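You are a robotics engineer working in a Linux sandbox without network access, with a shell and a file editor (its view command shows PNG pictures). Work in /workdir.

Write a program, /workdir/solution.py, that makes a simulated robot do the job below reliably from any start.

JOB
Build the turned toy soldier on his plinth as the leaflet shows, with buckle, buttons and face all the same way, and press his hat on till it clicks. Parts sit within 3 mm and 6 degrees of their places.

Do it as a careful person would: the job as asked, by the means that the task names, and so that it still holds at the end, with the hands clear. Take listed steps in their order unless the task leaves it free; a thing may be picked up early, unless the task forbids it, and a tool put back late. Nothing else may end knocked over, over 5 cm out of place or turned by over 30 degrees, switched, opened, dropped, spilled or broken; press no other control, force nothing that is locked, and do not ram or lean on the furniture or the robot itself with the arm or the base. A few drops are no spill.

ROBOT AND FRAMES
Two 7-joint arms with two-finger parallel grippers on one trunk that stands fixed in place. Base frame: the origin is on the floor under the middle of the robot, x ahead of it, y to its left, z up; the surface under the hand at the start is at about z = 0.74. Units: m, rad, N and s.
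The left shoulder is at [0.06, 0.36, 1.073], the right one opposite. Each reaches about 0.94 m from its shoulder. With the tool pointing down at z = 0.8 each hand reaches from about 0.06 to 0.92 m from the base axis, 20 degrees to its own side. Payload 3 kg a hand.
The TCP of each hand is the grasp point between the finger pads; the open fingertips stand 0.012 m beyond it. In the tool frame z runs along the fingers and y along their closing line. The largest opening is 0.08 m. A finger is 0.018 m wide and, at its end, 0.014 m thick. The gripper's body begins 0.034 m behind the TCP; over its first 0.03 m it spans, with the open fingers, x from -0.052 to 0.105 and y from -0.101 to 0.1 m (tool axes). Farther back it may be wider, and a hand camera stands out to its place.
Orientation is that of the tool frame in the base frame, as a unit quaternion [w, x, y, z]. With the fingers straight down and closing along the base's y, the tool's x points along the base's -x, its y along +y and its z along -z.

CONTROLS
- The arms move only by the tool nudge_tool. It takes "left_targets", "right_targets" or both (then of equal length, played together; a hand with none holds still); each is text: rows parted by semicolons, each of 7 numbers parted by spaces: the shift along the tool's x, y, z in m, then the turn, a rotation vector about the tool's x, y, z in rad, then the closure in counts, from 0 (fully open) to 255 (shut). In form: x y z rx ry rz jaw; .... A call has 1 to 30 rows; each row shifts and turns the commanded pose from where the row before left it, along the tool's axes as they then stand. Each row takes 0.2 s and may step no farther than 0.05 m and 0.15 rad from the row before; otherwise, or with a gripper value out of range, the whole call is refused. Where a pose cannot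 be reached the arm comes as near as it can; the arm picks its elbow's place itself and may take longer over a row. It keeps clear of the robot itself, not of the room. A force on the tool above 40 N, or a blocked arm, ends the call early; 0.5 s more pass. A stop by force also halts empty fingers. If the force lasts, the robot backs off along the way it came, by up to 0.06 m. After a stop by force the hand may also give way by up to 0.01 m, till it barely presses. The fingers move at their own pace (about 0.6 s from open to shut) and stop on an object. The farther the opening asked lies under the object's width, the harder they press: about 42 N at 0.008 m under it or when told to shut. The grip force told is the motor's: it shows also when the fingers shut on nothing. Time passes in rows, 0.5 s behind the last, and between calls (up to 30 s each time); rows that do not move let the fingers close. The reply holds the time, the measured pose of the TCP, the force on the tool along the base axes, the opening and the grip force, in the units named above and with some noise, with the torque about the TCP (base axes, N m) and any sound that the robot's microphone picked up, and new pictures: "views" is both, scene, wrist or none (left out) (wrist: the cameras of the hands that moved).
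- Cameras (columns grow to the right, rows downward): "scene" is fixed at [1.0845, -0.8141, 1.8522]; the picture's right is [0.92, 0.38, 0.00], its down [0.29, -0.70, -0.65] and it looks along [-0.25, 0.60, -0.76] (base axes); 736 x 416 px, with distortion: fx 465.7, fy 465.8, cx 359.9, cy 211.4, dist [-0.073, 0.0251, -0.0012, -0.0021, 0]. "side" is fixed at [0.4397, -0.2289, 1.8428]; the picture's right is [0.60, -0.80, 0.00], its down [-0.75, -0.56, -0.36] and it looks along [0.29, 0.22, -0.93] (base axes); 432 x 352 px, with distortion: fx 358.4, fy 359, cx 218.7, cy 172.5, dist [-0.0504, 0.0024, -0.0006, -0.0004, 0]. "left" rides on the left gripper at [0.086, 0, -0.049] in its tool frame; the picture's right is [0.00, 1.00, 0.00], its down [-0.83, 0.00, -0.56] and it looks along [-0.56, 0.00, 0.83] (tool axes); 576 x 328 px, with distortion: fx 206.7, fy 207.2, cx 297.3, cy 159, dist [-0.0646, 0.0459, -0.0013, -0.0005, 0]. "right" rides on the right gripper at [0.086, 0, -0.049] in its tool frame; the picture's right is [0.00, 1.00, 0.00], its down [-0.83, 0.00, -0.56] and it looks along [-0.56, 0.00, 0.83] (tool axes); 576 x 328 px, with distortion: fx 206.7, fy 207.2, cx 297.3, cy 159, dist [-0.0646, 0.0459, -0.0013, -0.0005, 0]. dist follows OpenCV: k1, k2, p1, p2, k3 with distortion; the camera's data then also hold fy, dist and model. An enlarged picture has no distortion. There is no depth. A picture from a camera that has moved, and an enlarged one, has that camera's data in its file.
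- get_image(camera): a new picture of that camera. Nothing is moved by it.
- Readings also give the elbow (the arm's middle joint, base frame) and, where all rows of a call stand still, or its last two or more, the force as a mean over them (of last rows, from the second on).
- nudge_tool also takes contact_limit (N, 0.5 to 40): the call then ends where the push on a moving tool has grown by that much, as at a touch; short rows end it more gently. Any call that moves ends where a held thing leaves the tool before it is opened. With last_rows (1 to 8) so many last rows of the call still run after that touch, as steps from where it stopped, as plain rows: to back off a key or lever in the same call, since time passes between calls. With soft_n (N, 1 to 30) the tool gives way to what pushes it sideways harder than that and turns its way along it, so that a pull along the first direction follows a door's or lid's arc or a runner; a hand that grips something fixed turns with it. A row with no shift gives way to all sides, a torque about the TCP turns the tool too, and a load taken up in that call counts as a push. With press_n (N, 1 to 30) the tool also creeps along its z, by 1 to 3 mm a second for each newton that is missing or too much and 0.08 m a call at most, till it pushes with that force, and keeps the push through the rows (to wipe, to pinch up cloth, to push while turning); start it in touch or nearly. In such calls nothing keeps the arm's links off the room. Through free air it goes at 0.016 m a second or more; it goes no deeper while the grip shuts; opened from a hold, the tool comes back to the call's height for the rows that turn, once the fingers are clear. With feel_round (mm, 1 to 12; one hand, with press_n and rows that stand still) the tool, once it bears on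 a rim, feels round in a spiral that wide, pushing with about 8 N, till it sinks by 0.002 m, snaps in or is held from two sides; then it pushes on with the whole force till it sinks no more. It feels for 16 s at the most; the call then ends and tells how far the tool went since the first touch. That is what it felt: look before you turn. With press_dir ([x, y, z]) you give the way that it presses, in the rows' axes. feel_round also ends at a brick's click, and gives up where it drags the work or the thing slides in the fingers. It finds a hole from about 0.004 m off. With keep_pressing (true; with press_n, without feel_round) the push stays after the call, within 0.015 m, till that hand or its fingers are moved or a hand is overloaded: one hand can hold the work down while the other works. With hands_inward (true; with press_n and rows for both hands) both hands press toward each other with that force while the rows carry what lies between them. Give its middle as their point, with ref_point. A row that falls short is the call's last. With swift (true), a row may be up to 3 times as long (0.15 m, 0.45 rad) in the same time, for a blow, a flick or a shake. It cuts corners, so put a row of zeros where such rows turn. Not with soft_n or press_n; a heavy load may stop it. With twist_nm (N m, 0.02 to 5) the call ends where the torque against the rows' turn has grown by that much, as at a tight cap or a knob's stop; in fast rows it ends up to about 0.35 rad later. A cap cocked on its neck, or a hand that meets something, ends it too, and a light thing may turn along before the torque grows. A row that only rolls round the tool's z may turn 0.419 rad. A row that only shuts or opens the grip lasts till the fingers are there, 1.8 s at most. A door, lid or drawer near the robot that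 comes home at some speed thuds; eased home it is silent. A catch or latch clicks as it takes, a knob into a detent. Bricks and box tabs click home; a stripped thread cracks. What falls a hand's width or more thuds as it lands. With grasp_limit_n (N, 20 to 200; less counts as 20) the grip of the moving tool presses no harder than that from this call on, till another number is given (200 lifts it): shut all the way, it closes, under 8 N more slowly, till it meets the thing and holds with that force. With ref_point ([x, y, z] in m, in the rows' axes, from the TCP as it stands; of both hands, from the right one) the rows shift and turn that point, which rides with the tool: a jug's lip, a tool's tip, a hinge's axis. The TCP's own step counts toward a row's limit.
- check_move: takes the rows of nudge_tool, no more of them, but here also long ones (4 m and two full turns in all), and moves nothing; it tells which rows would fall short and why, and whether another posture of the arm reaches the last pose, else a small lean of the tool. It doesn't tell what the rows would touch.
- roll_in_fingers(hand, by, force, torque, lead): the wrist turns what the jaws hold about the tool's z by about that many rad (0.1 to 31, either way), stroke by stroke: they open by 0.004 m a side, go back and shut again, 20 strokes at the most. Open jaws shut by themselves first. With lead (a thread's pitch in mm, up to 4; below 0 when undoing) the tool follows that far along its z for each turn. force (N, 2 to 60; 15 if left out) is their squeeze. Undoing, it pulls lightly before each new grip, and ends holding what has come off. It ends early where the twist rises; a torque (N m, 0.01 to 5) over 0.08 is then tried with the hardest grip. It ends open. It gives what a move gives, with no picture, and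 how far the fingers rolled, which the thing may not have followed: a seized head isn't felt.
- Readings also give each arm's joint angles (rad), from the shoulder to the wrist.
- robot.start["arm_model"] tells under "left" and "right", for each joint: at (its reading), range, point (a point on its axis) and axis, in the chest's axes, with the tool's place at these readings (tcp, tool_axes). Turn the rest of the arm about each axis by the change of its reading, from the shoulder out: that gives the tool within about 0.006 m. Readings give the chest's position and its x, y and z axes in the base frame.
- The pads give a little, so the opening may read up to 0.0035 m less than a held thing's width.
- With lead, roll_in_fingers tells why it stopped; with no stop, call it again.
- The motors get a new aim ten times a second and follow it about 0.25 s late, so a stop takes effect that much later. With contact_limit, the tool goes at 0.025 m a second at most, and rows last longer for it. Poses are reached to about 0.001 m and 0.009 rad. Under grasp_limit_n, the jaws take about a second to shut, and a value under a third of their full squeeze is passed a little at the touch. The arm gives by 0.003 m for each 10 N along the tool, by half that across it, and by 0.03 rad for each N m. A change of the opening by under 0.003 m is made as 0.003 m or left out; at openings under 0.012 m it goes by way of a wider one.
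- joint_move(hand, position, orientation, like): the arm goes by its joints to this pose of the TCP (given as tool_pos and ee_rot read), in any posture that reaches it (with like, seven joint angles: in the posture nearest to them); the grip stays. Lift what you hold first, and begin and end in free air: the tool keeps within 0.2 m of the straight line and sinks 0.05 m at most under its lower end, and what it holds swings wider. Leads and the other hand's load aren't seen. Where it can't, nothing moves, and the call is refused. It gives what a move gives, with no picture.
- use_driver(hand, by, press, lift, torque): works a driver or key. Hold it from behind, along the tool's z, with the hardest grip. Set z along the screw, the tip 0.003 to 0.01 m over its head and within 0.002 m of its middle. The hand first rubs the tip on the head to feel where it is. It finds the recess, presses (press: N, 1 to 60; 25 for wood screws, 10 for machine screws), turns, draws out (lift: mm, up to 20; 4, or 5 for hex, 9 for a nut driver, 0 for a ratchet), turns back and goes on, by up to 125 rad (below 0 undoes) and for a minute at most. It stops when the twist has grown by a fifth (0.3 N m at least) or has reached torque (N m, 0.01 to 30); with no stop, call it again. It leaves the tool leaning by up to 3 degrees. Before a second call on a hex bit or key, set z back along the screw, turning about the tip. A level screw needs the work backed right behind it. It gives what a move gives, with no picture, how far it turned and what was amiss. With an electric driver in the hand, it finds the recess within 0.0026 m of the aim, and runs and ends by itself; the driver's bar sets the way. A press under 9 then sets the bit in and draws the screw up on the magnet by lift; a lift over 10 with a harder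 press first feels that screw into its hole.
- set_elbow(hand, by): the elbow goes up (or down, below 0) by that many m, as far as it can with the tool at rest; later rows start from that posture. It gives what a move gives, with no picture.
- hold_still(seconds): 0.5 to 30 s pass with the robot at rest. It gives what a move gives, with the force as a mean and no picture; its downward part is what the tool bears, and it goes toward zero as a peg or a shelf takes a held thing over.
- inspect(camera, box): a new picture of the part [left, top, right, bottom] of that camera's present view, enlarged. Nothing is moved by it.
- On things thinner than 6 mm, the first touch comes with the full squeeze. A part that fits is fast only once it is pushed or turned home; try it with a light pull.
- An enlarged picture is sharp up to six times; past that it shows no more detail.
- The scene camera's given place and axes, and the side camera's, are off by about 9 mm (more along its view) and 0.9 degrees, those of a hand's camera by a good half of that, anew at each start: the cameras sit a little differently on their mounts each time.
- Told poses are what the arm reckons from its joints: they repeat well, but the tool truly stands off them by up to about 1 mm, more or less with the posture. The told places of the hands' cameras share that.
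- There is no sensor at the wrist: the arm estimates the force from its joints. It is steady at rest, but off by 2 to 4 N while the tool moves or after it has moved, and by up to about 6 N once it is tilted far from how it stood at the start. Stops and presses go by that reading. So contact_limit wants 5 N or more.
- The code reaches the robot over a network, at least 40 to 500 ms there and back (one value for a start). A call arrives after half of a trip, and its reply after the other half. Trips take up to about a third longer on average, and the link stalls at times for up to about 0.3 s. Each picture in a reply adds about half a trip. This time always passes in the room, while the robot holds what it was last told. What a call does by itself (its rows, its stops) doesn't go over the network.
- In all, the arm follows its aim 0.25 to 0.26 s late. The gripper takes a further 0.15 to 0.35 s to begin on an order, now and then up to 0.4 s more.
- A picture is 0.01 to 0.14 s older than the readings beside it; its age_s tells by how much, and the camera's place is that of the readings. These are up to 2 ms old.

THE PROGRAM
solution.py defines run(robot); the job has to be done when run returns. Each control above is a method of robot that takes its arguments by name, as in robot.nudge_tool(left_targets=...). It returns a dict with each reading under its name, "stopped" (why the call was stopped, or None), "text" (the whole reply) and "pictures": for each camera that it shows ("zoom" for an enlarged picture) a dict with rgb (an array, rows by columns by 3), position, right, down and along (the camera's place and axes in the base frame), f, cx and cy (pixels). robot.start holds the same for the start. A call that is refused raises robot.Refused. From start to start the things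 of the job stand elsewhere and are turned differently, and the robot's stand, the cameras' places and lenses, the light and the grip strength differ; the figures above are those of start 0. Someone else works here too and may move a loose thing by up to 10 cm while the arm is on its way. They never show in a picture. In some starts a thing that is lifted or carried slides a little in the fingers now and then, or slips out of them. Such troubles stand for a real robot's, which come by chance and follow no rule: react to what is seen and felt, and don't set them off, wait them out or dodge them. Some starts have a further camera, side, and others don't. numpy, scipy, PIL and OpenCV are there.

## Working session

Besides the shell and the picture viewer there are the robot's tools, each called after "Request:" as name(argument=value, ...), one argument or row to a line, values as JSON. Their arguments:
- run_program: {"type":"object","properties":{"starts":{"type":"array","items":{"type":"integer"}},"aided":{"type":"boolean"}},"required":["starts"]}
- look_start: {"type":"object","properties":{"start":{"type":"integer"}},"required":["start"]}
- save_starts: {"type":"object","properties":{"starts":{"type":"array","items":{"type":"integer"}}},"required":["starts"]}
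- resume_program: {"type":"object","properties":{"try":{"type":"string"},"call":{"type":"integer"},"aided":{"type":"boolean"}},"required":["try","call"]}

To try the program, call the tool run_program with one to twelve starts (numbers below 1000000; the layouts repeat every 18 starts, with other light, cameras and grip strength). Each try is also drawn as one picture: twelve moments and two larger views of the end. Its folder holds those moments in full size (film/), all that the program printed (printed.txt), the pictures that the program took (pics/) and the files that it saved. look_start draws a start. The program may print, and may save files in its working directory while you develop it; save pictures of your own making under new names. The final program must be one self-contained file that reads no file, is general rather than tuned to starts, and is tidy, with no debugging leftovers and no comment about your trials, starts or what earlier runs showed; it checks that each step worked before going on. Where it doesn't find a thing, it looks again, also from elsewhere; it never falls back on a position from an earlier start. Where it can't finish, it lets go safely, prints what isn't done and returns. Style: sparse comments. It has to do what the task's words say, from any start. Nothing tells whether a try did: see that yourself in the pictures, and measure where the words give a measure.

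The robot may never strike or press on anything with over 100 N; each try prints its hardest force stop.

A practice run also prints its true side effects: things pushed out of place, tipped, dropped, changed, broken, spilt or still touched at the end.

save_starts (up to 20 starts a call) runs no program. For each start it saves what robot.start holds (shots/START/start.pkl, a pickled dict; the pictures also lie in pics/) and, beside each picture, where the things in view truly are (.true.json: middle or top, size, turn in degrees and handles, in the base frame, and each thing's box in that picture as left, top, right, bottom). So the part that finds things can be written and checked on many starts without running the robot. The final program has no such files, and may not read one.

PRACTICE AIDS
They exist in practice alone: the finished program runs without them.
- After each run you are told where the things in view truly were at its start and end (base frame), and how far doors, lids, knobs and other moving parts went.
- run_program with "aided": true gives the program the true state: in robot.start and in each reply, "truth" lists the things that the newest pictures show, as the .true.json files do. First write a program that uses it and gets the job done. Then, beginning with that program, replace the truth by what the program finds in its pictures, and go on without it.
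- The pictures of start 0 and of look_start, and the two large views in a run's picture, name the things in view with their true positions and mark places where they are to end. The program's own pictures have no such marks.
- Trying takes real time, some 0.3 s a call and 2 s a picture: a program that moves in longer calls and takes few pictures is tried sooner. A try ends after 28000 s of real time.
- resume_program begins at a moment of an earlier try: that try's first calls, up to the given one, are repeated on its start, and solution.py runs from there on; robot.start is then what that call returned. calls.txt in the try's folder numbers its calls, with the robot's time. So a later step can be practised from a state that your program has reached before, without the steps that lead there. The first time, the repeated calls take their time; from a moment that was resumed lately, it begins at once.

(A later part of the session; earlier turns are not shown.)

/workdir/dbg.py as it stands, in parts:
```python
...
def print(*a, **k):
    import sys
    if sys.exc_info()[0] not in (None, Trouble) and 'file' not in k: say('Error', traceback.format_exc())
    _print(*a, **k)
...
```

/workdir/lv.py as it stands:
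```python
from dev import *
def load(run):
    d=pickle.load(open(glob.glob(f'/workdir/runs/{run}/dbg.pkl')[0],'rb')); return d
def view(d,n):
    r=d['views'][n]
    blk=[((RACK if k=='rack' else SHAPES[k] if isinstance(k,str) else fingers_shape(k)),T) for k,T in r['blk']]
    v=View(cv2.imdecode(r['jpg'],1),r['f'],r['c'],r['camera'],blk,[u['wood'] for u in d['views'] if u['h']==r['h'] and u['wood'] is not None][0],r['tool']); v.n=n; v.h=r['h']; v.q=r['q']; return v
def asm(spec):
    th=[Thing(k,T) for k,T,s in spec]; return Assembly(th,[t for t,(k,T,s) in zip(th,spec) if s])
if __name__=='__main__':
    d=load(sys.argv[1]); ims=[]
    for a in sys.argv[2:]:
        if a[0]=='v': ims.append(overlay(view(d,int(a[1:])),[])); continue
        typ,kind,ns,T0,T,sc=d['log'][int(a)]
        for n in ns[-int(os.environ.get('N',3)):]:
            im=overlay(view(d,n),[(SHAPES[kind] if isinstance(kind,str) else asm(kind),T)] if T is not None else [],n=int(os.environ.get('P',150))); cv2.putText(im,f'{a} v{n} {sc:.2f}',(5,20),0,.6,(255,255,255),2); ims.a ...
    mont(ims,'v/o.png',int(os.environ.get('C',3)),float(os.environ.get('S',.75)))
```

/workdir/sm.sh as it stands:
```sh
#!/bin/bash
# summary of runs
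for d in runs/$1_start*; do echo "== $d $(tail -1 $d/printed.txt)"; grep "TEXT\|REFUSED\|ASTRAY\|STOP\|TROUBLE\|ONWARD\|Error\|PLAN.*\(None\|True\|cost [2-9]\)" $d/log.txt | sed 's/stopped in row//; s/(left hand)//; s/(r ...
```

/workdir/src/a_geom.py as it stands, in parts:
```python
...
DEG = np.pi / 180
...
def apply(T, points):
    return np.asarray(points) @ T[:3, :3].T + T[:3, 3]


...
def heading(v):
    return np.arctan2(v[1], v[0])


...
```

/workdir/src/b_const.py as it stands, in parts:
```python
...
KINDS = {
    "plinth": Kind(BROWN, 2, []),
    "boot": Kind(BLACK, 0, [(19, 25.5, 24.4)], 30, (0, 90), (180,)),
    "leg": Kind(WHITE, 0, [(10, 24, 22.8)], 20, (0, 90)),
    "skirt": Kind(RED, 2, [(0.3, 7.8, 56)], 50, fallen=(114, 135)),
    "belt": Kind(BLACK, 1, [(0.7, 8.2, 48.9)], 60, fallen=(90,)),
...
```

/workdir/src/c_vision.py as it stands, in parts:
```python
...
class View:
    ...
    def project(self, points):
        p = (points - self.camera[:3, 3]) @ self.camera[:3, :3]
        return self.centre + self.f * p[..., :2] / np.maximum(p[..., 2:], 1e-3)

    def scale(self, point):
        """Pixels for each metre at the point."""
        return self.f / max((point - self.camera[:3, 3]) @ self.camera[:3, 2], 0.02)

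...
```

```bash
cd /workdir; ./sm.sh 021 | sed 's/ASTRAY[^|]*|/A|/g' | cut -c1-900; grep -n "belt" runs/021_start62/log.txt | cut -c1-170
```

```text
== runs/021_start54 done 14 clock 1461 real 1497 cpu 187 views 215
 131.0 ONWARD None| 131.0 TROUBLE the boot has slid in the fingers| 137.7 ONWARD (np.float64(0.37298878405937397), array([650.4, 255.5, 750.5]))| 493.0 ONWARD (np.float64(0.2517929250021213), array([682.1, 72.4, 788.8]))| 856.4 ONWARD (np.float64(0.057208734800384076), array([694.6, 64.7, 891.6]))| 949.7 ONWARD (np.float64(0.36634878871183546), array([724.7, 44.7, 845.4]))|1004.1 PLAN right arm None|1004.1 PLAN right arm cost 3.74 rough True w 21 open 28 |1371.7 TEXT heard: snap|
== runs/021_start55 done 14 clock 1246 real 1344 cpu 187 views 196
 440.0 PLAN left belt None| 440.0 PLAN right belt None| 440.0 PLAN left belt cost 2.18 rough True w 49 open 59 | 732.6 PLAN right arm None| 732.6 PLAN right arm cost 3.14 rough True w 21 open 59 | 788.4 PLAN right arm None| 788.4 PLAN right arm cost 5.73 rough True w 72 open 80 |1169.7 TEXT heard: snap|1209.9 ONWARD (np.float64(0.34596223273489013), array([745.4, -27.4, 962.6]))|
== runs/021_start57 done 14 clock 1336 real 1362 cpu 223 views 230
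 329.4 STOP left 8 touch| 594.6 TROUBLE the yoke is not where it was| 710.4 PLAN right arm None| 710.4 PLAN right arm cost 3.64 rough True w 13 open 66 | 833.4 TROUBLE the arm is not where it was| 889.1 PLAN right arm None| 889.1 PLAN right arm cost 3.67 rough True w 21 open 44 |1197.1 STOP right 13 touch|1197.1 TEXT heard: snap|1228.6 STOP right 3 touch|1228.6 TROUBLE 3 touch|1267.5 PLAN right plume cost 2.27 rough False w 16 open 23 |
== runs/021_start59 done 14 clock 1476 real 1466 cpu 205 views 204
 362.1 TROUBLE the leg is not where it was| 852.8 PLAN right arm None| 852.8 PLAN right arm cost 3.19 rough True w 13 open 20 | 924.1 PLAN right arm None| 924.1 PLAN right arm cost 3.67 rough True w 13 open 20 |1386.1 STOP right 13 touch|1386.1 TEXT heard: snap|
== runs/021_start62 done 14 clock 1335 real 1437 cpu 227 views 226
 157.4 PLAN left boot None| 157.4 PLAN left boot cost 3.75 rough True w 26 open 34 | 238.9 ONWARD (np.float64(0.5622205436404689), array([632.3, 41. , 762.2]))| 329.5 STOP left 9 touch| 331.1 STOP left 5 touch| 332.4 STOP left 4 touch| 532.9 STOP left 8 : the held thing left the tool; the commanded pose is now the | 532.9 TEXT heard: thud| 532.9 TROUBLE the part has slipped out of the fingers| 788.6 ONWARD (np.float64(0.04462236253256643), array([643.8, 36.2, 891.1]))| 831.0 PLAN right arm None| 831.0 PLAN right arm cost 3.05 rough True w 13 open 20 | 878.0 PLAN right arm None| 878.0 PLAN right arm cost 3.40 rough True w 13 open 20 |1183.0 ONWARD (np.float64(0.041952751023474275), array([644.5, 36.9, 934.8]))|1261.2 TEXT heard: snap|
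== runs/021_start64 done 14 clock 1573 real 1422 cpu 192 views 188
 110.0 PLAN left boot None| 492.2 PLAN left skirt None| 604.8 PLAN left belt None| 604.8 PLAN right belt None| 604.8 PLAN left belt cost 1.21 rough True w 49 open 59 | 680.8 PLAN left belt None|1016.6 REFUSED it found no way there; nothing moved right [-0.29, 1.24, 0.43, 0.95, -0.49, 0.73, -3.|1076.9 PLAN right arm None|1076.9 PLAN right arm cost 4.52 rough True w 72 open 80 |1471.7 STOP right 14 touch|1471.7 TEXT heard: snap|
20:      belt 0.84 [646.9 311.3 748.9] tilt 1 
249: 471.3 do_step belt
250: 471.3 study belt
251: 476.2   pin 75 belt [86] 0.83 [646.2 313.  753.3] tilt 0.1 yaw 140.1
252: 484.9   pin 76 belt [86, 87] 0.78 [646.2 313.  753.5] tilt 0.2 yaw 140.0
253: 492.8   pin 77 belt [86, 87, 88] 0.80 [646.2 313.  753.6] tilt 0.2 yaw 140.0
254: 492.8 PLAN left belt cost 1.13 rough False w 49 open 59 toolz [0.0, -0.0, -1.0] -> [-0.0, -0.0, -1.0] end [643.3  36.3 840.7]
255: 492.8 grasp belt
257: 501.4   measure 78 belt [89] 0.87 d [-0.1 -0.1  0.3] r [ 0.1  0.1 -0. ]
258: 501.4   measure 79 belt [89] 0.87 d [0. 0. 0.] r [ 0.  0. -0.]
263: 510.9   measure 80 belt [89, 90] 0.85 d [-0.   0.2  0. ] r [-0.1  0.1  0. ]
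264: 510.9   measure 81 belt [90] 0.84 d [0.  0.3 0.1] r [-0.  0.  0.]
266: 515.7 build_in belt
267: 516.8   held 82 belt [91] 0.86 d [ 0.2 -0.1 -0.5] r [ 0.1 -0.  -0.5]
269: 527.9 locate_guide belt
292:      belt 0.82 [804.1 176.8 755.3] tilt 1
293: 556.2 do_step belt
294: 556.2 study belt
295: 571.6   pin 83 belt [105] 0.56 [803.8 177.4 753.1] tilt 0.2 yaw -55.7
296: 579.9   pin 84 belt [105, 107] 0.70 [803.6 177.3 753.4] tilt 0.3 yaw -55.9
298: 592.2   pin 85 belt [105, 107, 109] 0.70 [803.7 177.3 753.4] tilt 0.1 yaw -55.9
300: 592.2 PLAN left belt cost 1.03 rough False w 49 open 59 toolz [-0.0, 0.0, -1.0] -> [-0.0, -0.0, -1.0] end [643.3  36.3 840.7]
301: 592.2 grasp belt
303: 613.4   measure 87 belt [111] 0.76 d [ 0.  -0.1  0.2] r [ 0.1 -0.1  0.1]
304: 613.4   measure 88 belt [111] 0.76 d [ 0. -0.  0.] r [ 0. -0.  0.]
309: 620.6   measure 89 belt [111, 112] 0.77 d [-0.1  0.1 -0.1] r [-0.1 -0.1  0. ]
310: 620.6   measure 90 belt [112] 0.76 d [-0.2  0.1  0. ] r [-0.  0. -0.]
312: 625.6 build_in belt
313: 626.7   held 91 belt [113] 0.84 d [-0.1  0.  -0.7] r [0.1 0.1 0. ]
315: 631.0 locate_guide belt
318: 640.9   held 94 belt [116] 0.83 d [ 0.1 -0.  -0. ] r [-0.1  0.1  0. ]
319: 640.9 start_on belt
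322: 645.1 push_home belt
324: 648.1   held 95 belt [117] 0.82 d [ 0.  0. -0.] r [ 0.  0. -0.]
325: 648.1   seat error belt 0.4 2.3 0.3
328: 652.3 check_seat belt belt
330: 656.1   measure 97 belt [118] 0.85 d [ 0.6  0.3 -0.5] r [-0.2  0.  -0.6]
331: 656.1   seat error belt 0.8 0.5 0.6
```

```bash
cd /workdir && S=.7 python3 lv.py 021_start62 85 87 91 97
```

```text
(no output)
```

View /workdir/v/o.png

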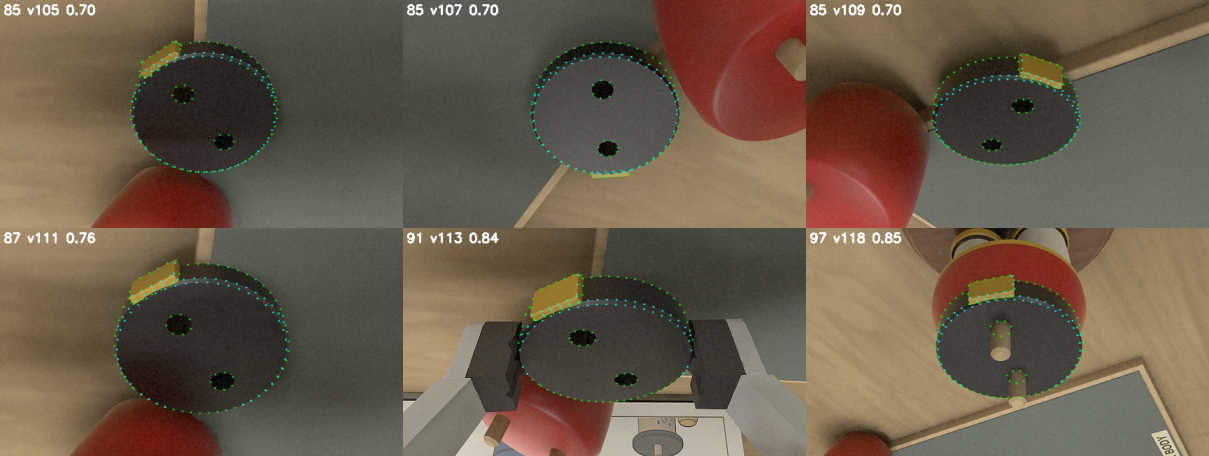

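```bash
cd /workdir && grep -n "measure.*chest\|measure.*head\|held.*head\|pin.*head\|seat error head" runs/021_start62/log.txt | cut -c1-140 | tail -14; python3 - <<'E'
from lv import *
d=load('021_start62'); ims=[]
for idx,n in ((77,87),(77,88),(82,91),(85,107),(85,109),(91,113)):
    typ,kind,ns,T0,T,sc=d['log'][idx]; v=view(d,n)
    c=v.project(apply(T,np.array([0,0,.005]))); s=v.scale(T[:3,3])*.03
    im=cv2.warpAffine(v.rgb,np.array([[250/s,0,250-c[0]*250/s],[0,250/s,250-c[1]*250/s]]),(500,500),flags=cv2.INTER_CUBIC)
    ims.append((255*(im/255.)**.55).astype(np.uint8))
n=[e for e in d['log'] if e[0]=='measure' and e[1]=='chest'][-1][2][0]
ims2=[cv2.resize(view(d,k).rgb,(750,427)) for k in (n,n+1)]
cv2.imwrite('v/o.png',np.vstack([np.hstack(ims[:3]),np.hstack(ims[3:]),np.hstack(ims2)])[...,::-1])
E
```

```text
367: 744.8   measure 111 chest [130] 0.82 d [ 0.6 -0.2 -0.7] r [-0.4  0.1 -0.3]
532:1060.3   pin 164 head [176] 0.57 [ 676.4 -187.4  774.7] tilt 0.3 yaw -171.0
533:1069.3   pin 165 head [176, 177] 0.57 [ 675.9 -187.1  775. ] tilt 0.2 yaw -170.9
534:1077.5   pin 166 head [176, 177, 178] 0.56 [ 675.6 -186.9  774.9] tilt 0.1 yaw -170.2
539:1090.8   measure 167 head [179] 0.79 d [0.1 0.4 0.2] r [ 0.4 -0.2 -0. ]
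540:1090.8   measure 168 head [179] 0.80 d [0. 0. 0.] r [ 0. -0. -0.]
545:1097.7   measure 169 head [179, 180] 0.77 d [-0.1 -0.3  0. ] r [-0.1 -0.  -0.1]
546:1097.7   measure 170 head [180] 0.77 d [-0.1 -0.4  0.2] r [-0. -0. -0.]
549:1103.2   held 171 head [181] 0.76 d [-0.   0.  -0.7] r [0.1 0.1 0. ]
554:1121.0   held 174 head [184] 0.84 d [ 0.1  0.1 -0. ] r [0.1 0.  0.1]
560:1126.8   held 175 head [185] 0.82 d [ 0. -0. -0.] r [ 0.  -0.1 -0. ]
561:1126.8   seat error head 0.4 0.5 0.2
566:1138.2   measure 177 head [186] 0.81 d [-0.5 -0.6  0.6] r [ 0.2 -0.4 -0.9]
567:1138.2   seat error head 1.6 0.5 1.0
```

View /workdir/v/o.png

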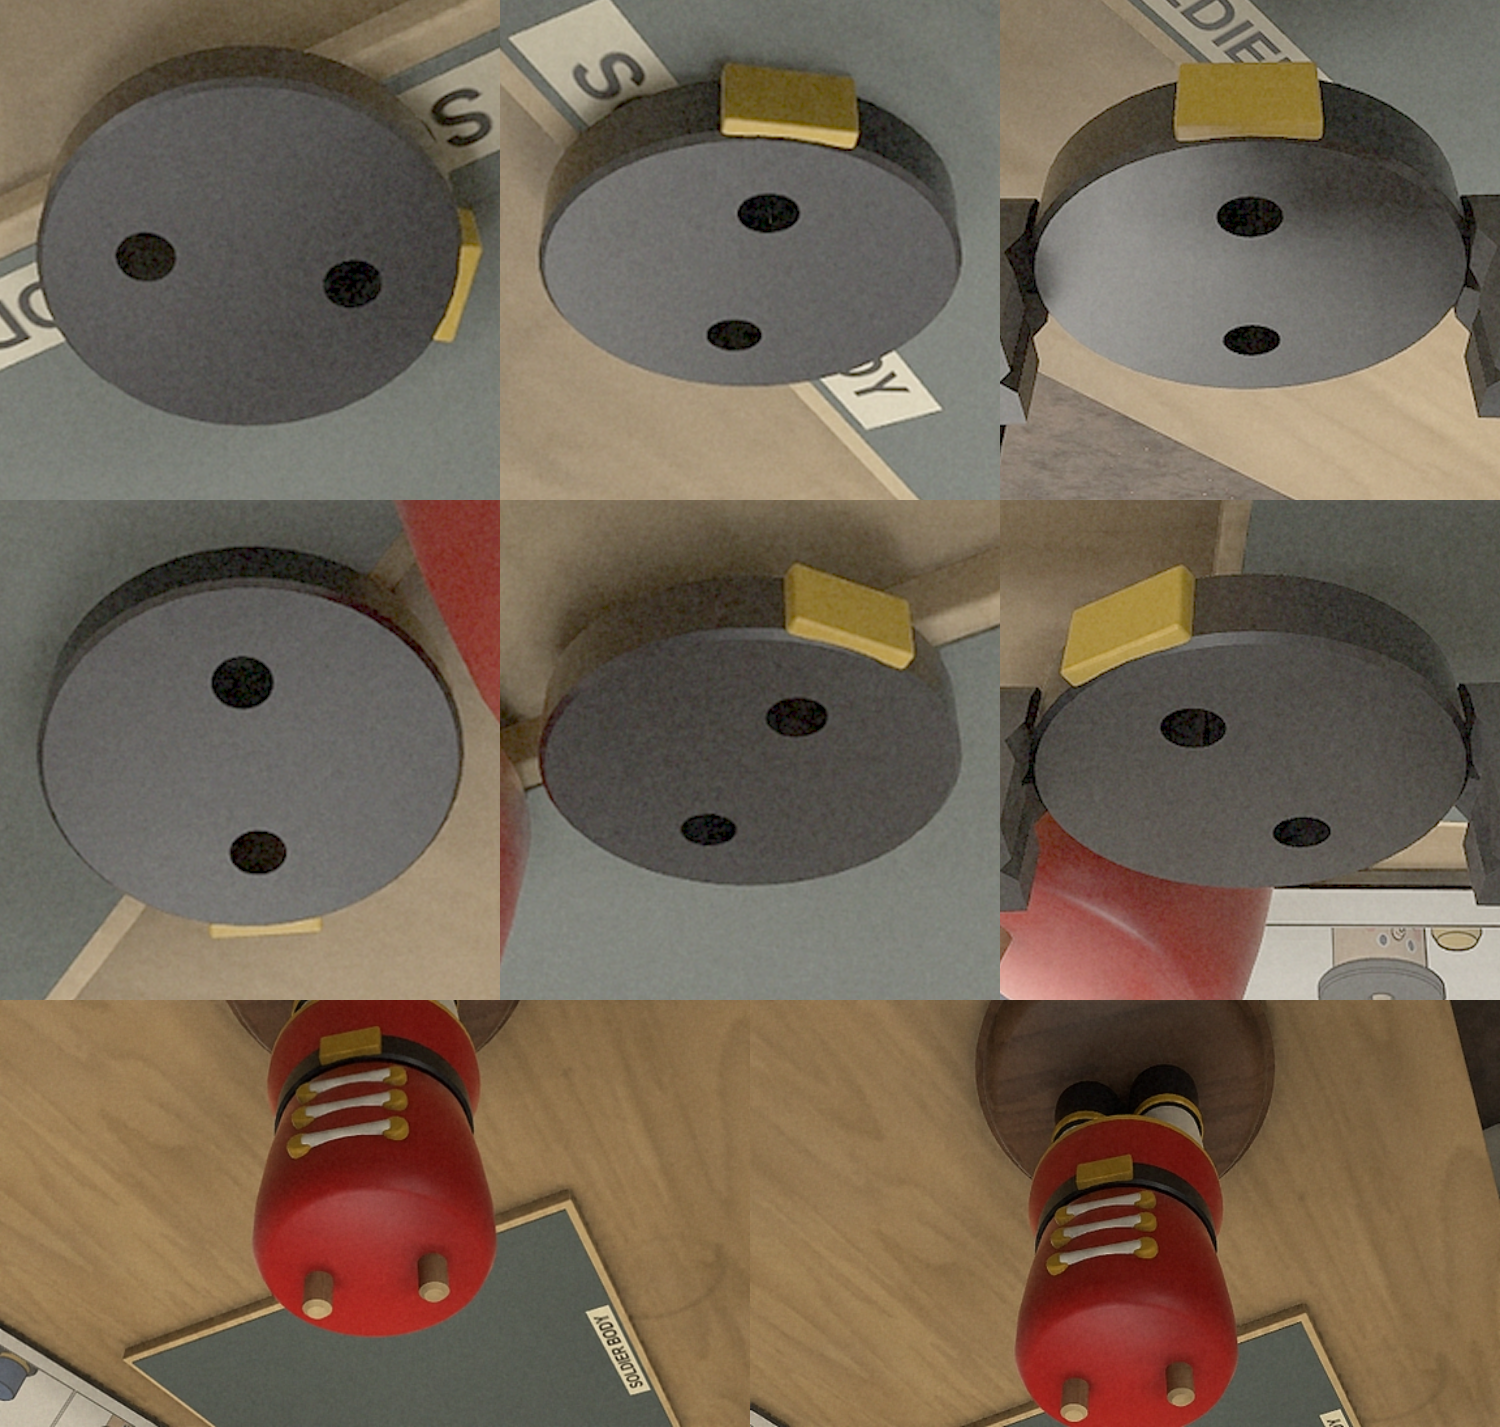

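```bash
cd /workdir && python3 - <<'E'
from lv import *
for run in ['021_start62','021_start64','021_start59','021_start54']:
    d=load(run); print(run,[(k,round(heading(T[:3,0])/DEG,1)) for k,T,b,be in d['things'] if b and KINDS[k].fold])
    for i,(typ,kind,ns,T0,T,sc) in enumerate(d['log']):
        if not isinstance(kind,str):
            ks=[k for k,U,s in kind]; U=[U for k,U,s in kind][0]; sh=[k for k,U,s in kind if s]
            if 'yoke' in ks and 'brim' not in ks: print(f"   {i} {ks[-1]} {'all' if len(sh)>1 else sh[0]} {heading((T@U)[:3,0])/DEG:.1f} {sc:.2f}",end=';')
        elif kind=='head' : print(f'   {i} {typ} head {heading(T[:3,0])/DEG:.1f} {sc:.2f}',end=';')
    print()
E
```

```text
021_start62 [('plinth', np.float64(-19.5)), ('skirt', np.float64(-19.0)), ('belt', np.float64(-19.6)), ('chest', np.float64(-19.3)), ('yoke', np.float64(-19.1)), ('head', np.float64(-20.3))]
   126 yoke all -18.4 0.78;   145 yoke all -19.1 0.68;   146 yoke yoke -18.9 0.93;   149 arm all -18.9 0.73;   158 arm all -19.0 0.68;   159 arm yoke -18.9 0.94;   162 arm all -18.4 0.68;   164 pin head -171.0 0.57;   165 pin head -170.9 0.57;   166 pin head -170.2 0.56;   167 measure head -170.2 0.79;   168 measure head -170.2 0.80;   169 measure head -170.3 0.77;   170 measure head -170.3 0.77;   171 held head -170.2 0.76;   172 arm all -18.6 0.59;   173 arm yoke -18.6 0.83;   174 held head -18.3 0.84;   175 held head -18.3 0.82;   176 head all -17.9 0.73;   177 measure head -18.6 0.81;   186 head all -18.4 0.74;   187 head head -19.1 0.85;   189 head all -18.4 0.71;   190 head head -17.9 0.85;
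021_start64 [('plinth', np.float64(-32.3)), ('skirt', np.float64(-33.1)), ('belt', np.float64(-32.8)), ('chest', np.float64(-32.8)), ('yoke', np.float64(-32.5)), ('head', np.float64(-32.5))]
   111 yoke all -29.9 0.79;   120 yoke all -29.9 0.86;   121 yoke yoke -29.8 0.97;   124 arm all -29.8 0.82;   139 arm all -29.8 0.72;   140 arm yoke -29.8 0.96;   143 arm all -29.7 0.74;   145 pin head 47.3 0.68;   146 pin head -173.0 0.61;   147 pin head -172.3 0.60;   148 measure head -172.3 0.82;   149 measure head -172.3 0.81;   150 measure head -172.4 0.79;   151 measure head -172.5 0.76;   152 held head -172.5 0.81;   153 arm all -30.6 0.53;   154 arm yoke -32.4 0.82;   155 held head -32.8 0.86;   156 held head -32.9 0.84;   157 head all -32.1 0.77;   158 measure head -32.3 0.79;   166 head all -32.9 0.66;   167 head head -31.8 0.81;
021_start59 [('plinth', np.float64(-19.8)), ('skirt', np.float64(-20.5)), ('belt', np.float64(-20.3)), ('chest', np.float64(-20.8)), ('yoke', np.float64(-20.4)), ('head', np.float64(-20.2))]
   106 yoke all -21.6 0.70;   128 yoke all -21.6 0.73;   129 yoke yoke -21.6 0.95;   132 arm all -21.2 0.69;   141 arm all -21.0 0.53;   142 arm yoke -21.3 0.91;   145 arm all -20.0 0.68;   147 pin head 104.8 0.57;   148 pin head 33.0 0.53;   149 pin head 33.2 0.52;   150 measure head 33.2 0.65;   151 measure head 33.2 0.66;   152 measure head 33.1 0.61;   153 measure head 33.1 0.57;   154 held head 33.0 0.70;   155 arm all -19.7 0.51;   156 arm yoke -19.3 0.89;   157 held head -19.8 0.71;   158 held head -19.7 0.64;   159 head all -19.3 0.73;   160 measure head -19.7 0.81;   168 head all -19.4 0.67;   169 head head -19.0 0.77;
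021_start54 [('plinth', np.float64(-33.2)), ('skirt', np.float64(-33.8)), ('belt', np.float64(-33.8)), ('chest', np.float64(-33.6)), ('yoke', np.float64(-33.1)), ('head', np.float64(-33.8))]
   122 yoke all -32.8 0.79;   131 yoke all -32.6 0.71;   132 yoke yoke -32.7 0.95;   134 yoke all -32.7 0.72;   135 yoke yoke -32.7 0.94;   138 arm all -32.7 0.71;   153 arm all -32.9 0.73;   154 arm yoke -32.9 0.84;   157 arm all -32.7 0.70;   159 pin head 124.6 0.71;   160 pin head 153.0 0.65;   161 pin head 152.5 0.63;   162 measure head 152.5 0.75;   163 measure head 152.5 0.75;   164 measure head 152.5 0.70;   165 measure head 152.5 0.65;   166 held head 152.6 0.66;   167 arm all -32.5 0.68;   168 arm yoke -32.6 0.93;   169 held head -32.7 0.62;   170 held head -32.7 0.64;   171 head all -32.5 0.75;   172 measure head -33.0 0.79;   180 head all -32.7 0.69;   181 head head -32.3 0.80;
```

```bash
cd /workdir && awk '$1>1120' runs/021_start62/log.txt | grep -v "pin\|open\|route" | cut -c1-150 | head -70; S=.7 C=4 python3 lv.py 021_start62 177 v187 186 189
```

```text
      leaflet 0.47 [1016.8   58.1  864. ] tilt 0 
      body board 0.50 [762.3 299.5 743.9] tilt 0 
      head board 0.59 [ 743.8 -281.9  758.5] tilt 0 
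      plinth 1.00 [648.2  36.3 786.9] tilt 0 
      skirt 0.80 [759.9 187.5 767.1] tilt 0 
      chest 0.28 [862.9 158.2 766.6] tilt 4 
      yoke 0.90 [868.8 412.  757. ] tilt 1 
      hat 0.73 [ 660.3 -310.9  756.3] tilt 2 
      belt 0.84 [646.9 311.3 748.9] tilt 1 
      brim 0.72 [ 690.3 -382.2  752.7] tilt 1 
      head 0.80 [ 679.7 -189.5  775.7] tilt 0 
      arm 0.81 [ 891.4 -350.9  756.9] tilt 84 
      arm 0.60 [ 886.9 -217.7  753.4] tilt 96 
      boot 0.67 [777.9 451.8 756.5] tilt 88 
      boot 0.55 [568.5 329.7 747.8] tilt 2 
      leg 0.83 [747.4 451.4 752. ] tilt 90 
      leg 0.76 [626.7 471.2 763.4] tilt 1 
      plume 0.73 [ 733.6 -268.5  768.9] tilt 1
      leaflet 0.47 [1014.9   56.9  864. ] tilt 0 
      body board 0.50 [762.4 299.5 743.9] tilt 0 
      head board 0.59 [ 744.  -281.4  758.5] tilt 0 
      plinth 1.00 [643.1  36.3 787.5] tilt 0 
      chest 0.28 [862.9 158.2 766.6] tilt 4 
      yoke 0.90 [868.8 412.  757. ] tilt 1 
      hat 0.73 [ 660.3 -310.9  756.3] tilt 2 
      brim 0.72 [ 690.3 -382.2  752.7] tilt 1 
      head 0.80 [ 679.7 -189.5  775.7] tilt 0 
      arm 0.81 [ 891.4 -350.9  756.9] tilt 84 
      arm 0.60 [ 886.9 -217.7  753.4] tilt 96 
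      plume 0.73 [ 733.6 -268.5  768.9] tilt 1 
      belt 0.82 [804.1 176.8 755.3] tilt 1
1121.0   held 174 head [184] 0.84 d [ 0.1  0.1 -0. ] r [0.1 0.  0.1]
1121.0 start_on head
1122.1   homed [ 0.   0.6 -0.1] F [-1.   0.4 -0.4]
1124.3   glide {'step': 0.001, 'contact_limit': 6} tcp [643.6  35.2 929.5] miss d [ 0.5  0.3 -0.4] r [0.2 0.1 0.1] F [ 1.   1.  -0.4] w 38.3
1124.3 push_home head
1125.7   glide {'step': 0.002, 'contact_limit': 8} tcp [643.4  35.3 922.8] miss d [ 0.3  0.4 -0.7] r [0.2 0.1 0.1] F [ 0.4  0.4 -0.5] w 38.3
1126.8   held 175 head [185] 0.82 d [ 0. -0. -0.] r [ 0.  -0.1 -0. ]
1126.8   seat error head 0.4 0.5 0.2
1126.8 let_go
1131.1 check_seat head head
1138.2   measure 176 soldier [186, 187] 0.73 d [ 1.5  1.2 -0.2] r [ 0.  -0.   0.7]
1138.2   measure 177 head [186] 0.81 d [-0.5 -0.6  0.6] r [ 0.2 -0.4 -0.9]
1138.2   seat error head 1.6 0.5 1.0
1138.2 do_step brim
1138.2 study brim
1148.8 grasp brim
1156.4   measure 181 brim [192] 0.70 d [-0.3 -0.   1.5] r [-0.   0.5 -0. ]
1156.4   measure 182 brim [192] 0.70 d [-0.  0.  0.] r [-0.  0.  0.]
1158.4   glide {'step': 0.005, 'contact_limit': 9} tcp [ 685.  -380.4  788. ] miss d [-0.  -0.1  0.2] r [-0.1  0.1  0. ] F [-0.4  1.6 -0.9] w 58.9
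1159.1   homed [-0.   0.   0.2] F [-0.4  1.6 -0.8]
1160.7   glide {'step': 0.003, 'contact_limit': 7} tcp [ 684.9 -380.1  774.1] miss d [-0.   0.2  0.5] r [-0.1  0.1  0. ] F [ 0.1  0.3 -0.2] w 58.9
1162.5   glide {'step': 0.0012, 'contact_limit': 7} tcp [ 685.4 -380.3  767.3] miss d [0.5 0.2 0.1] r [-0.1  0.1  0. ] F [ 1.6 -1.4  0.5] w 58.9
1163.6   measure 183 brim [192, 193] 0.68 d [ 0.1 -0.1 -0.1] r [-0.1  0.1  0. ]
1163.6   measure 184 brim [193] 0.69 d [ 0.2 -0.1  0. ] r [-0. -0.  0.]
1168.2 build_in brim
1169.3   held 185 brim [194] 0.85 d [-0.   0.   0.1] r [-0.7  0.4 -0. ]
1173.1 locate_guide brim
1178.7   measure 186 soldier [195, 196] 0.74 d [-2.  -0.7 -0.2] r [-0.  -0.  -0.5]
1178.7   measure 187 soldier [195, 196] 0.85 d [-0.1 -0.   0. ] r [ 0.   0.  -0.8]
1183.0   held 188 brim [197] 0.76 d [0.8 0.  3.9] r [0.6 0.1 0.3]
1183.0 ONWARD (np.float64(0.041952751023474275), array([644.5,  36.9, 934.8]))
1184.8 locate_guide brim
1190.3   measure 189 soldier [198, 199] 0.71 d [-0.   0.2  0.1] r [-0.   0.   0.8]
1190.3   measure 190 soldier [198, 199] 0.85 d [-0.1 -0.  -0.1] r [0.  0.  0.4]
1194.6   held 191 brim [200] 0.75 d [ 0. -0.  0.] r [-0.   0.   0.1]
1194.6 start_on brim
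1196.3   homed [-0.3  0.  -0.2] F [0.4 1.4 0.9]
1198.5   glide {'step': 0.001, 'contact_limit': 6} tcp [644.3  37.  957.2] miss d [-0.1 -0.1 -0.8] r [ 0.2 -0.  -0.2] F [-0.2  1.3  1.1] w 47.0
1198.5 push_home brim
```

View /workdir/v/o.png

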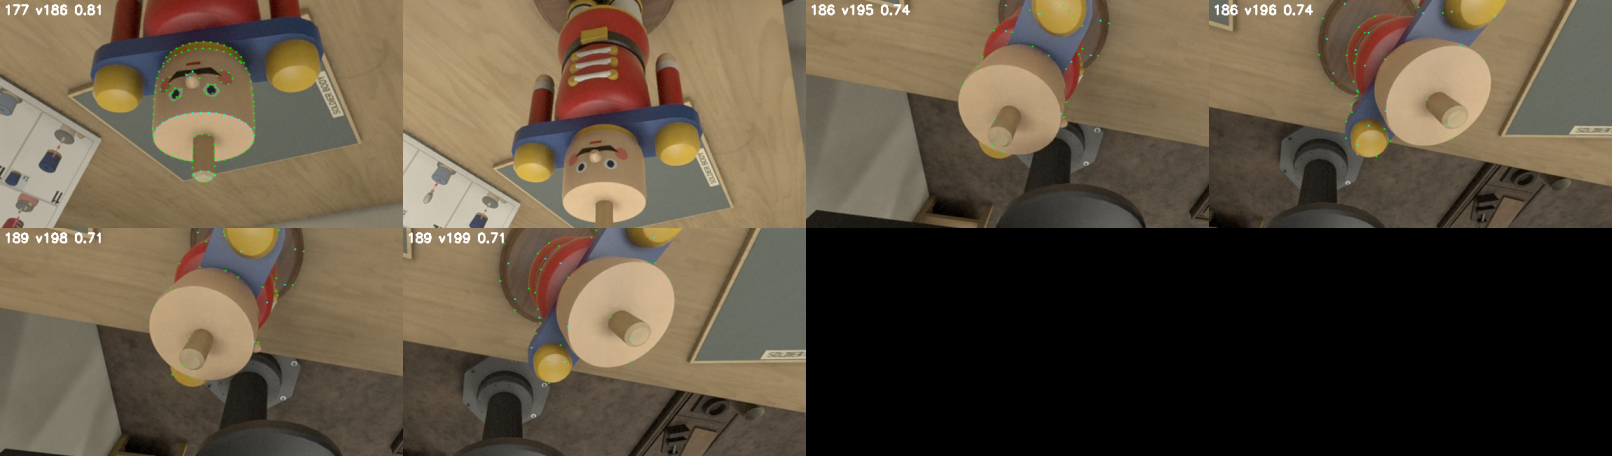

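```bash
cd /workdir && awk '$1+0>1198 && $1 ~ /^[0-9]/' runs/021_start62/log.txt | grep -v "pin\|route" | cut -c1-150 | grep -v "measure.*\(hat\|plume\)"
```

```text
1198.5   glide {'step': 0.001, 'contact_limit': 6} tcp [644.3  37.  957.2] miss d [-0.1 -0.1 -0.8] r [ 0.2 -0.  -0.2] F [-0.2  1.3  1.1] w 47.0
1198.5 push_home brim
1200.1   glide {'step': 0.002, 'contact_limit': 8} tcp [644.2  37.4 949.3] miss d [-0.2  0.3 -0.4] r [ 0.2 -0.1 -0.2] F [-0.2  0.2 -0.4] w 47.0
1201.1   held 192 brim [201] 0.83 d [-0.  0. -0.] r [ 0.1 -0.1  0. ]
1201.1   seat error brim 0.3 1.3 0.3
1201.1 let_go
1202.5   open 59 -> 58.9
1205.2 check_seat brim brim
1209.2   measure 193 soldier [202, 203] 0.67 d [-0.4  0.3  0.4] r [ 0.  0. -0.]
1209.2   measure 194 brim [202] 0.80 d [ 0.5  0.2 -0.2] r [-0.1  0.2 -0.1]
1209.2   seat error brim 0.6 -0.2 0.2
1209.2 do_step hat
1209.2 study hat
1220.6 PLAN right hat cost 0.07 rough False w 42 open 49 toolz [0.0, 0.0, -1.0] -> [-0.01, 0.0, -1.0] end [644.1  37.3 940.8]
1220.6 grasp hat
1223.2   open 49 -> 49.0
1227.5   glide {'step': 0.005, 'contact_limit': 9} tcp [ 655.2 -312.   802. ] miss d [-0.2 -0.2 -0.1] r [0.1 0.2 0.1] F [ 0.2 -0.1 -0.3] w 49.0
1228.3   homed [-0.2 -0.2 -0.1] F [ 0.2  0.  -0.4]
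1229.9   glide {'step': 0.003, 'contact_limit': 7} tcp [ 655.6 -311.5  787.9] miss d [-0.1  0.2 -0.4] r [0.1 0.2 0. ] F [-1.  -0.2  0.4] w 49.0
1231.5   glide {'step': 0.0012, 'contact_limit': 7} tcp [ 655.9 -311.9  781.9] miss d [ 0.2  0.1 -0.6] r [0.1 0.2 0. ] F [-0.3  0.8  1.5] w 49.0
1234.4   open 0 -> 40.9
1237.2 build_in hat
1238.3   held 201 hat [208] 0.82 d [ 0.3 -0.1 -0. ] r [-0.  -0.1 -0.1]
1242.3 locate_guide hat
1248.0   measure 202 soldier [209, 210] 0.42 d [ 1.3  0.3 -1.3] r [-0.  -0.  -0.5]
1248.0   measure 203 soldier [209, 210] 0.74 d [-0.8 -0.3  0.6] r [ 0.  -0.  -0.7]
1252.3   held 204 hat [211] 0.81 d [ 0.1 -0.   0. ] r [ 0.1  0.1 -0. ]
1252.3 start_on hat
1253.2   homed [ 0.1  0.2 -0. ] F [-0.8 -0.8 -0.9]
1255.4   glide {'step': 0.001, 'contact_limit': 6} tcp [645.   38.5 975.3] miss d [ 0.2  0.3 -0.1] r [-0.3 -0.2  0.2] F [-1.2  0.7 -1.3] w 40.9
1255.4 push_home hat
1256.4   glide {'step': 0.002, 'contact_limit': 8} tcp [645.1  38.9 972.9] miss d [ 0.3  0.7 -0.1] r [-0.3 -0.2  0.2] F [-0.6  0.2  0.6] w 40.9
1257.5   held 205 hat [212] 0.85 d [ 0.  0. -0.] r [-0.   0.2 -0.1]
1257.5   seat error hat 0.5 1.9 0.5
1257.5 press hat
1261.2   TEXT heard: snap
1261.2   glide {'step': 0.001, 'contact_limit': 16} tcp [645.3  39.3 967. ] miss d [0.4 1.3 8.7] r [ 0.  -0.4 -0.2] F [-2.  -1.4 14.7] w 40.0
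1262.8 let_go
1264.0   open 49 -> 49.0
1267.1 check_seat hat hat
1271.1   measure 206 soldier [213, 214] 0.58 d [0.1 1.3 0.4] r [-0.  -0.1 -0.7]
1271.1   seat error hat 0.4 0.2 0.2
1271.1 do_step plume
1271.1 study plume
1283.1 PLAN right plume cost 0.13 rough False w 16 open 23 toolz [0.0, 0.0, -1.0] -> [-0.0, 0.0, -1.0] end [644.8  38.6 962.6]
1283.1 grasp plume
1285.6   open 23 -> 22.3
1289.6   glide {'step': 0.005, 'contact_limit': 9} tcp [ 731.3 -268.5  796.6] miss d [-0.1  0.  -0.6] r [ 0.  -0.   0.1] F [-1.7 -0.8  0.1] w 22.3
1290.4   homed [-0.1 -0.1 -0.5] F [-1.7 -0.7  0.2]
1292.0   glide {'step': 0.003, 'contact_limit': 7} tcp [ 731.5 -268.2  783.7] miss d [0.  0.2 0.1] r [ 0.  -0.   0.1] F [-0.7 -0.5 -0.2] w 22.3
1293.7   glide {'step': 0.0012, 'contact_limit': 7} tcp [ 730.7 -269.3  776.7] miss d [-0.7 -0.6 -0.4] r [ 0.  -0.   0.1] F [-0.4 -0.3  0.2] w 22.3
1296.2   open 0 -> 14.5
1298.9 build_in plume
1300.0   held 214 plume [219] 0.76 d [ 0.3 -0.1 -0.4] r [-0.1 -0.   0.1]
1304.2 locate_guide plume
1309.7   measure 215 soldier [220, 221] 0.53 d [ 0.2 -1.  -0.2] r [-0.  -0.   0.6]
1309.7   measure 216 soldier [220, 221] 0.79 d [ 0.  0. -0.] r [-0.  -0.1 -0.3]
1314.8   held 217 plume [222] 0.77 d [-0.1 -0.   0.1] r [ 0.4  0.2 -0. ]
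1314.8 start_on plume
1316.6   homed [-0.2 -0.2  0.5] F [-0.8  1.4 -0.4]
1319.0   glide {'step': 0.001, 'contact_limit': 6} tcp [645.   37.3 993.7] miss d [0.  0.3 0.8] r [0.2 0.  0.1] F [-1.   1.1 -0.9] w 14.5
1319.0 push_home plume
1320.2   glide {'step': 0.002, 'contact_limit': 8} tcp [645.2  37.5 988.9] miss d [0.2 0.5 0.3] r [ 0.2 -0.1  0.1] F [-1.5  0.5 -1.4] w 14.5
1321.3   held 218 plume [223] 0.75 d [ 0.2 -0.  -0.2] r [ 0.2 -1.4 -0. ]
1321.3   seat error plume 0.5 1.3 1.4
1321.3 let_go
1323.4   open 23 -> 23.5
1326.3 check_seat plume plume
1330.3   measure 219 soldier [224, 225] 0.58 d [0.1 0.1 0.4] r [-0. -0. -0.]
1330.3   seat error plume 0.1 0.3 0.5
1330.3 leave
1330.3 free_hands
```

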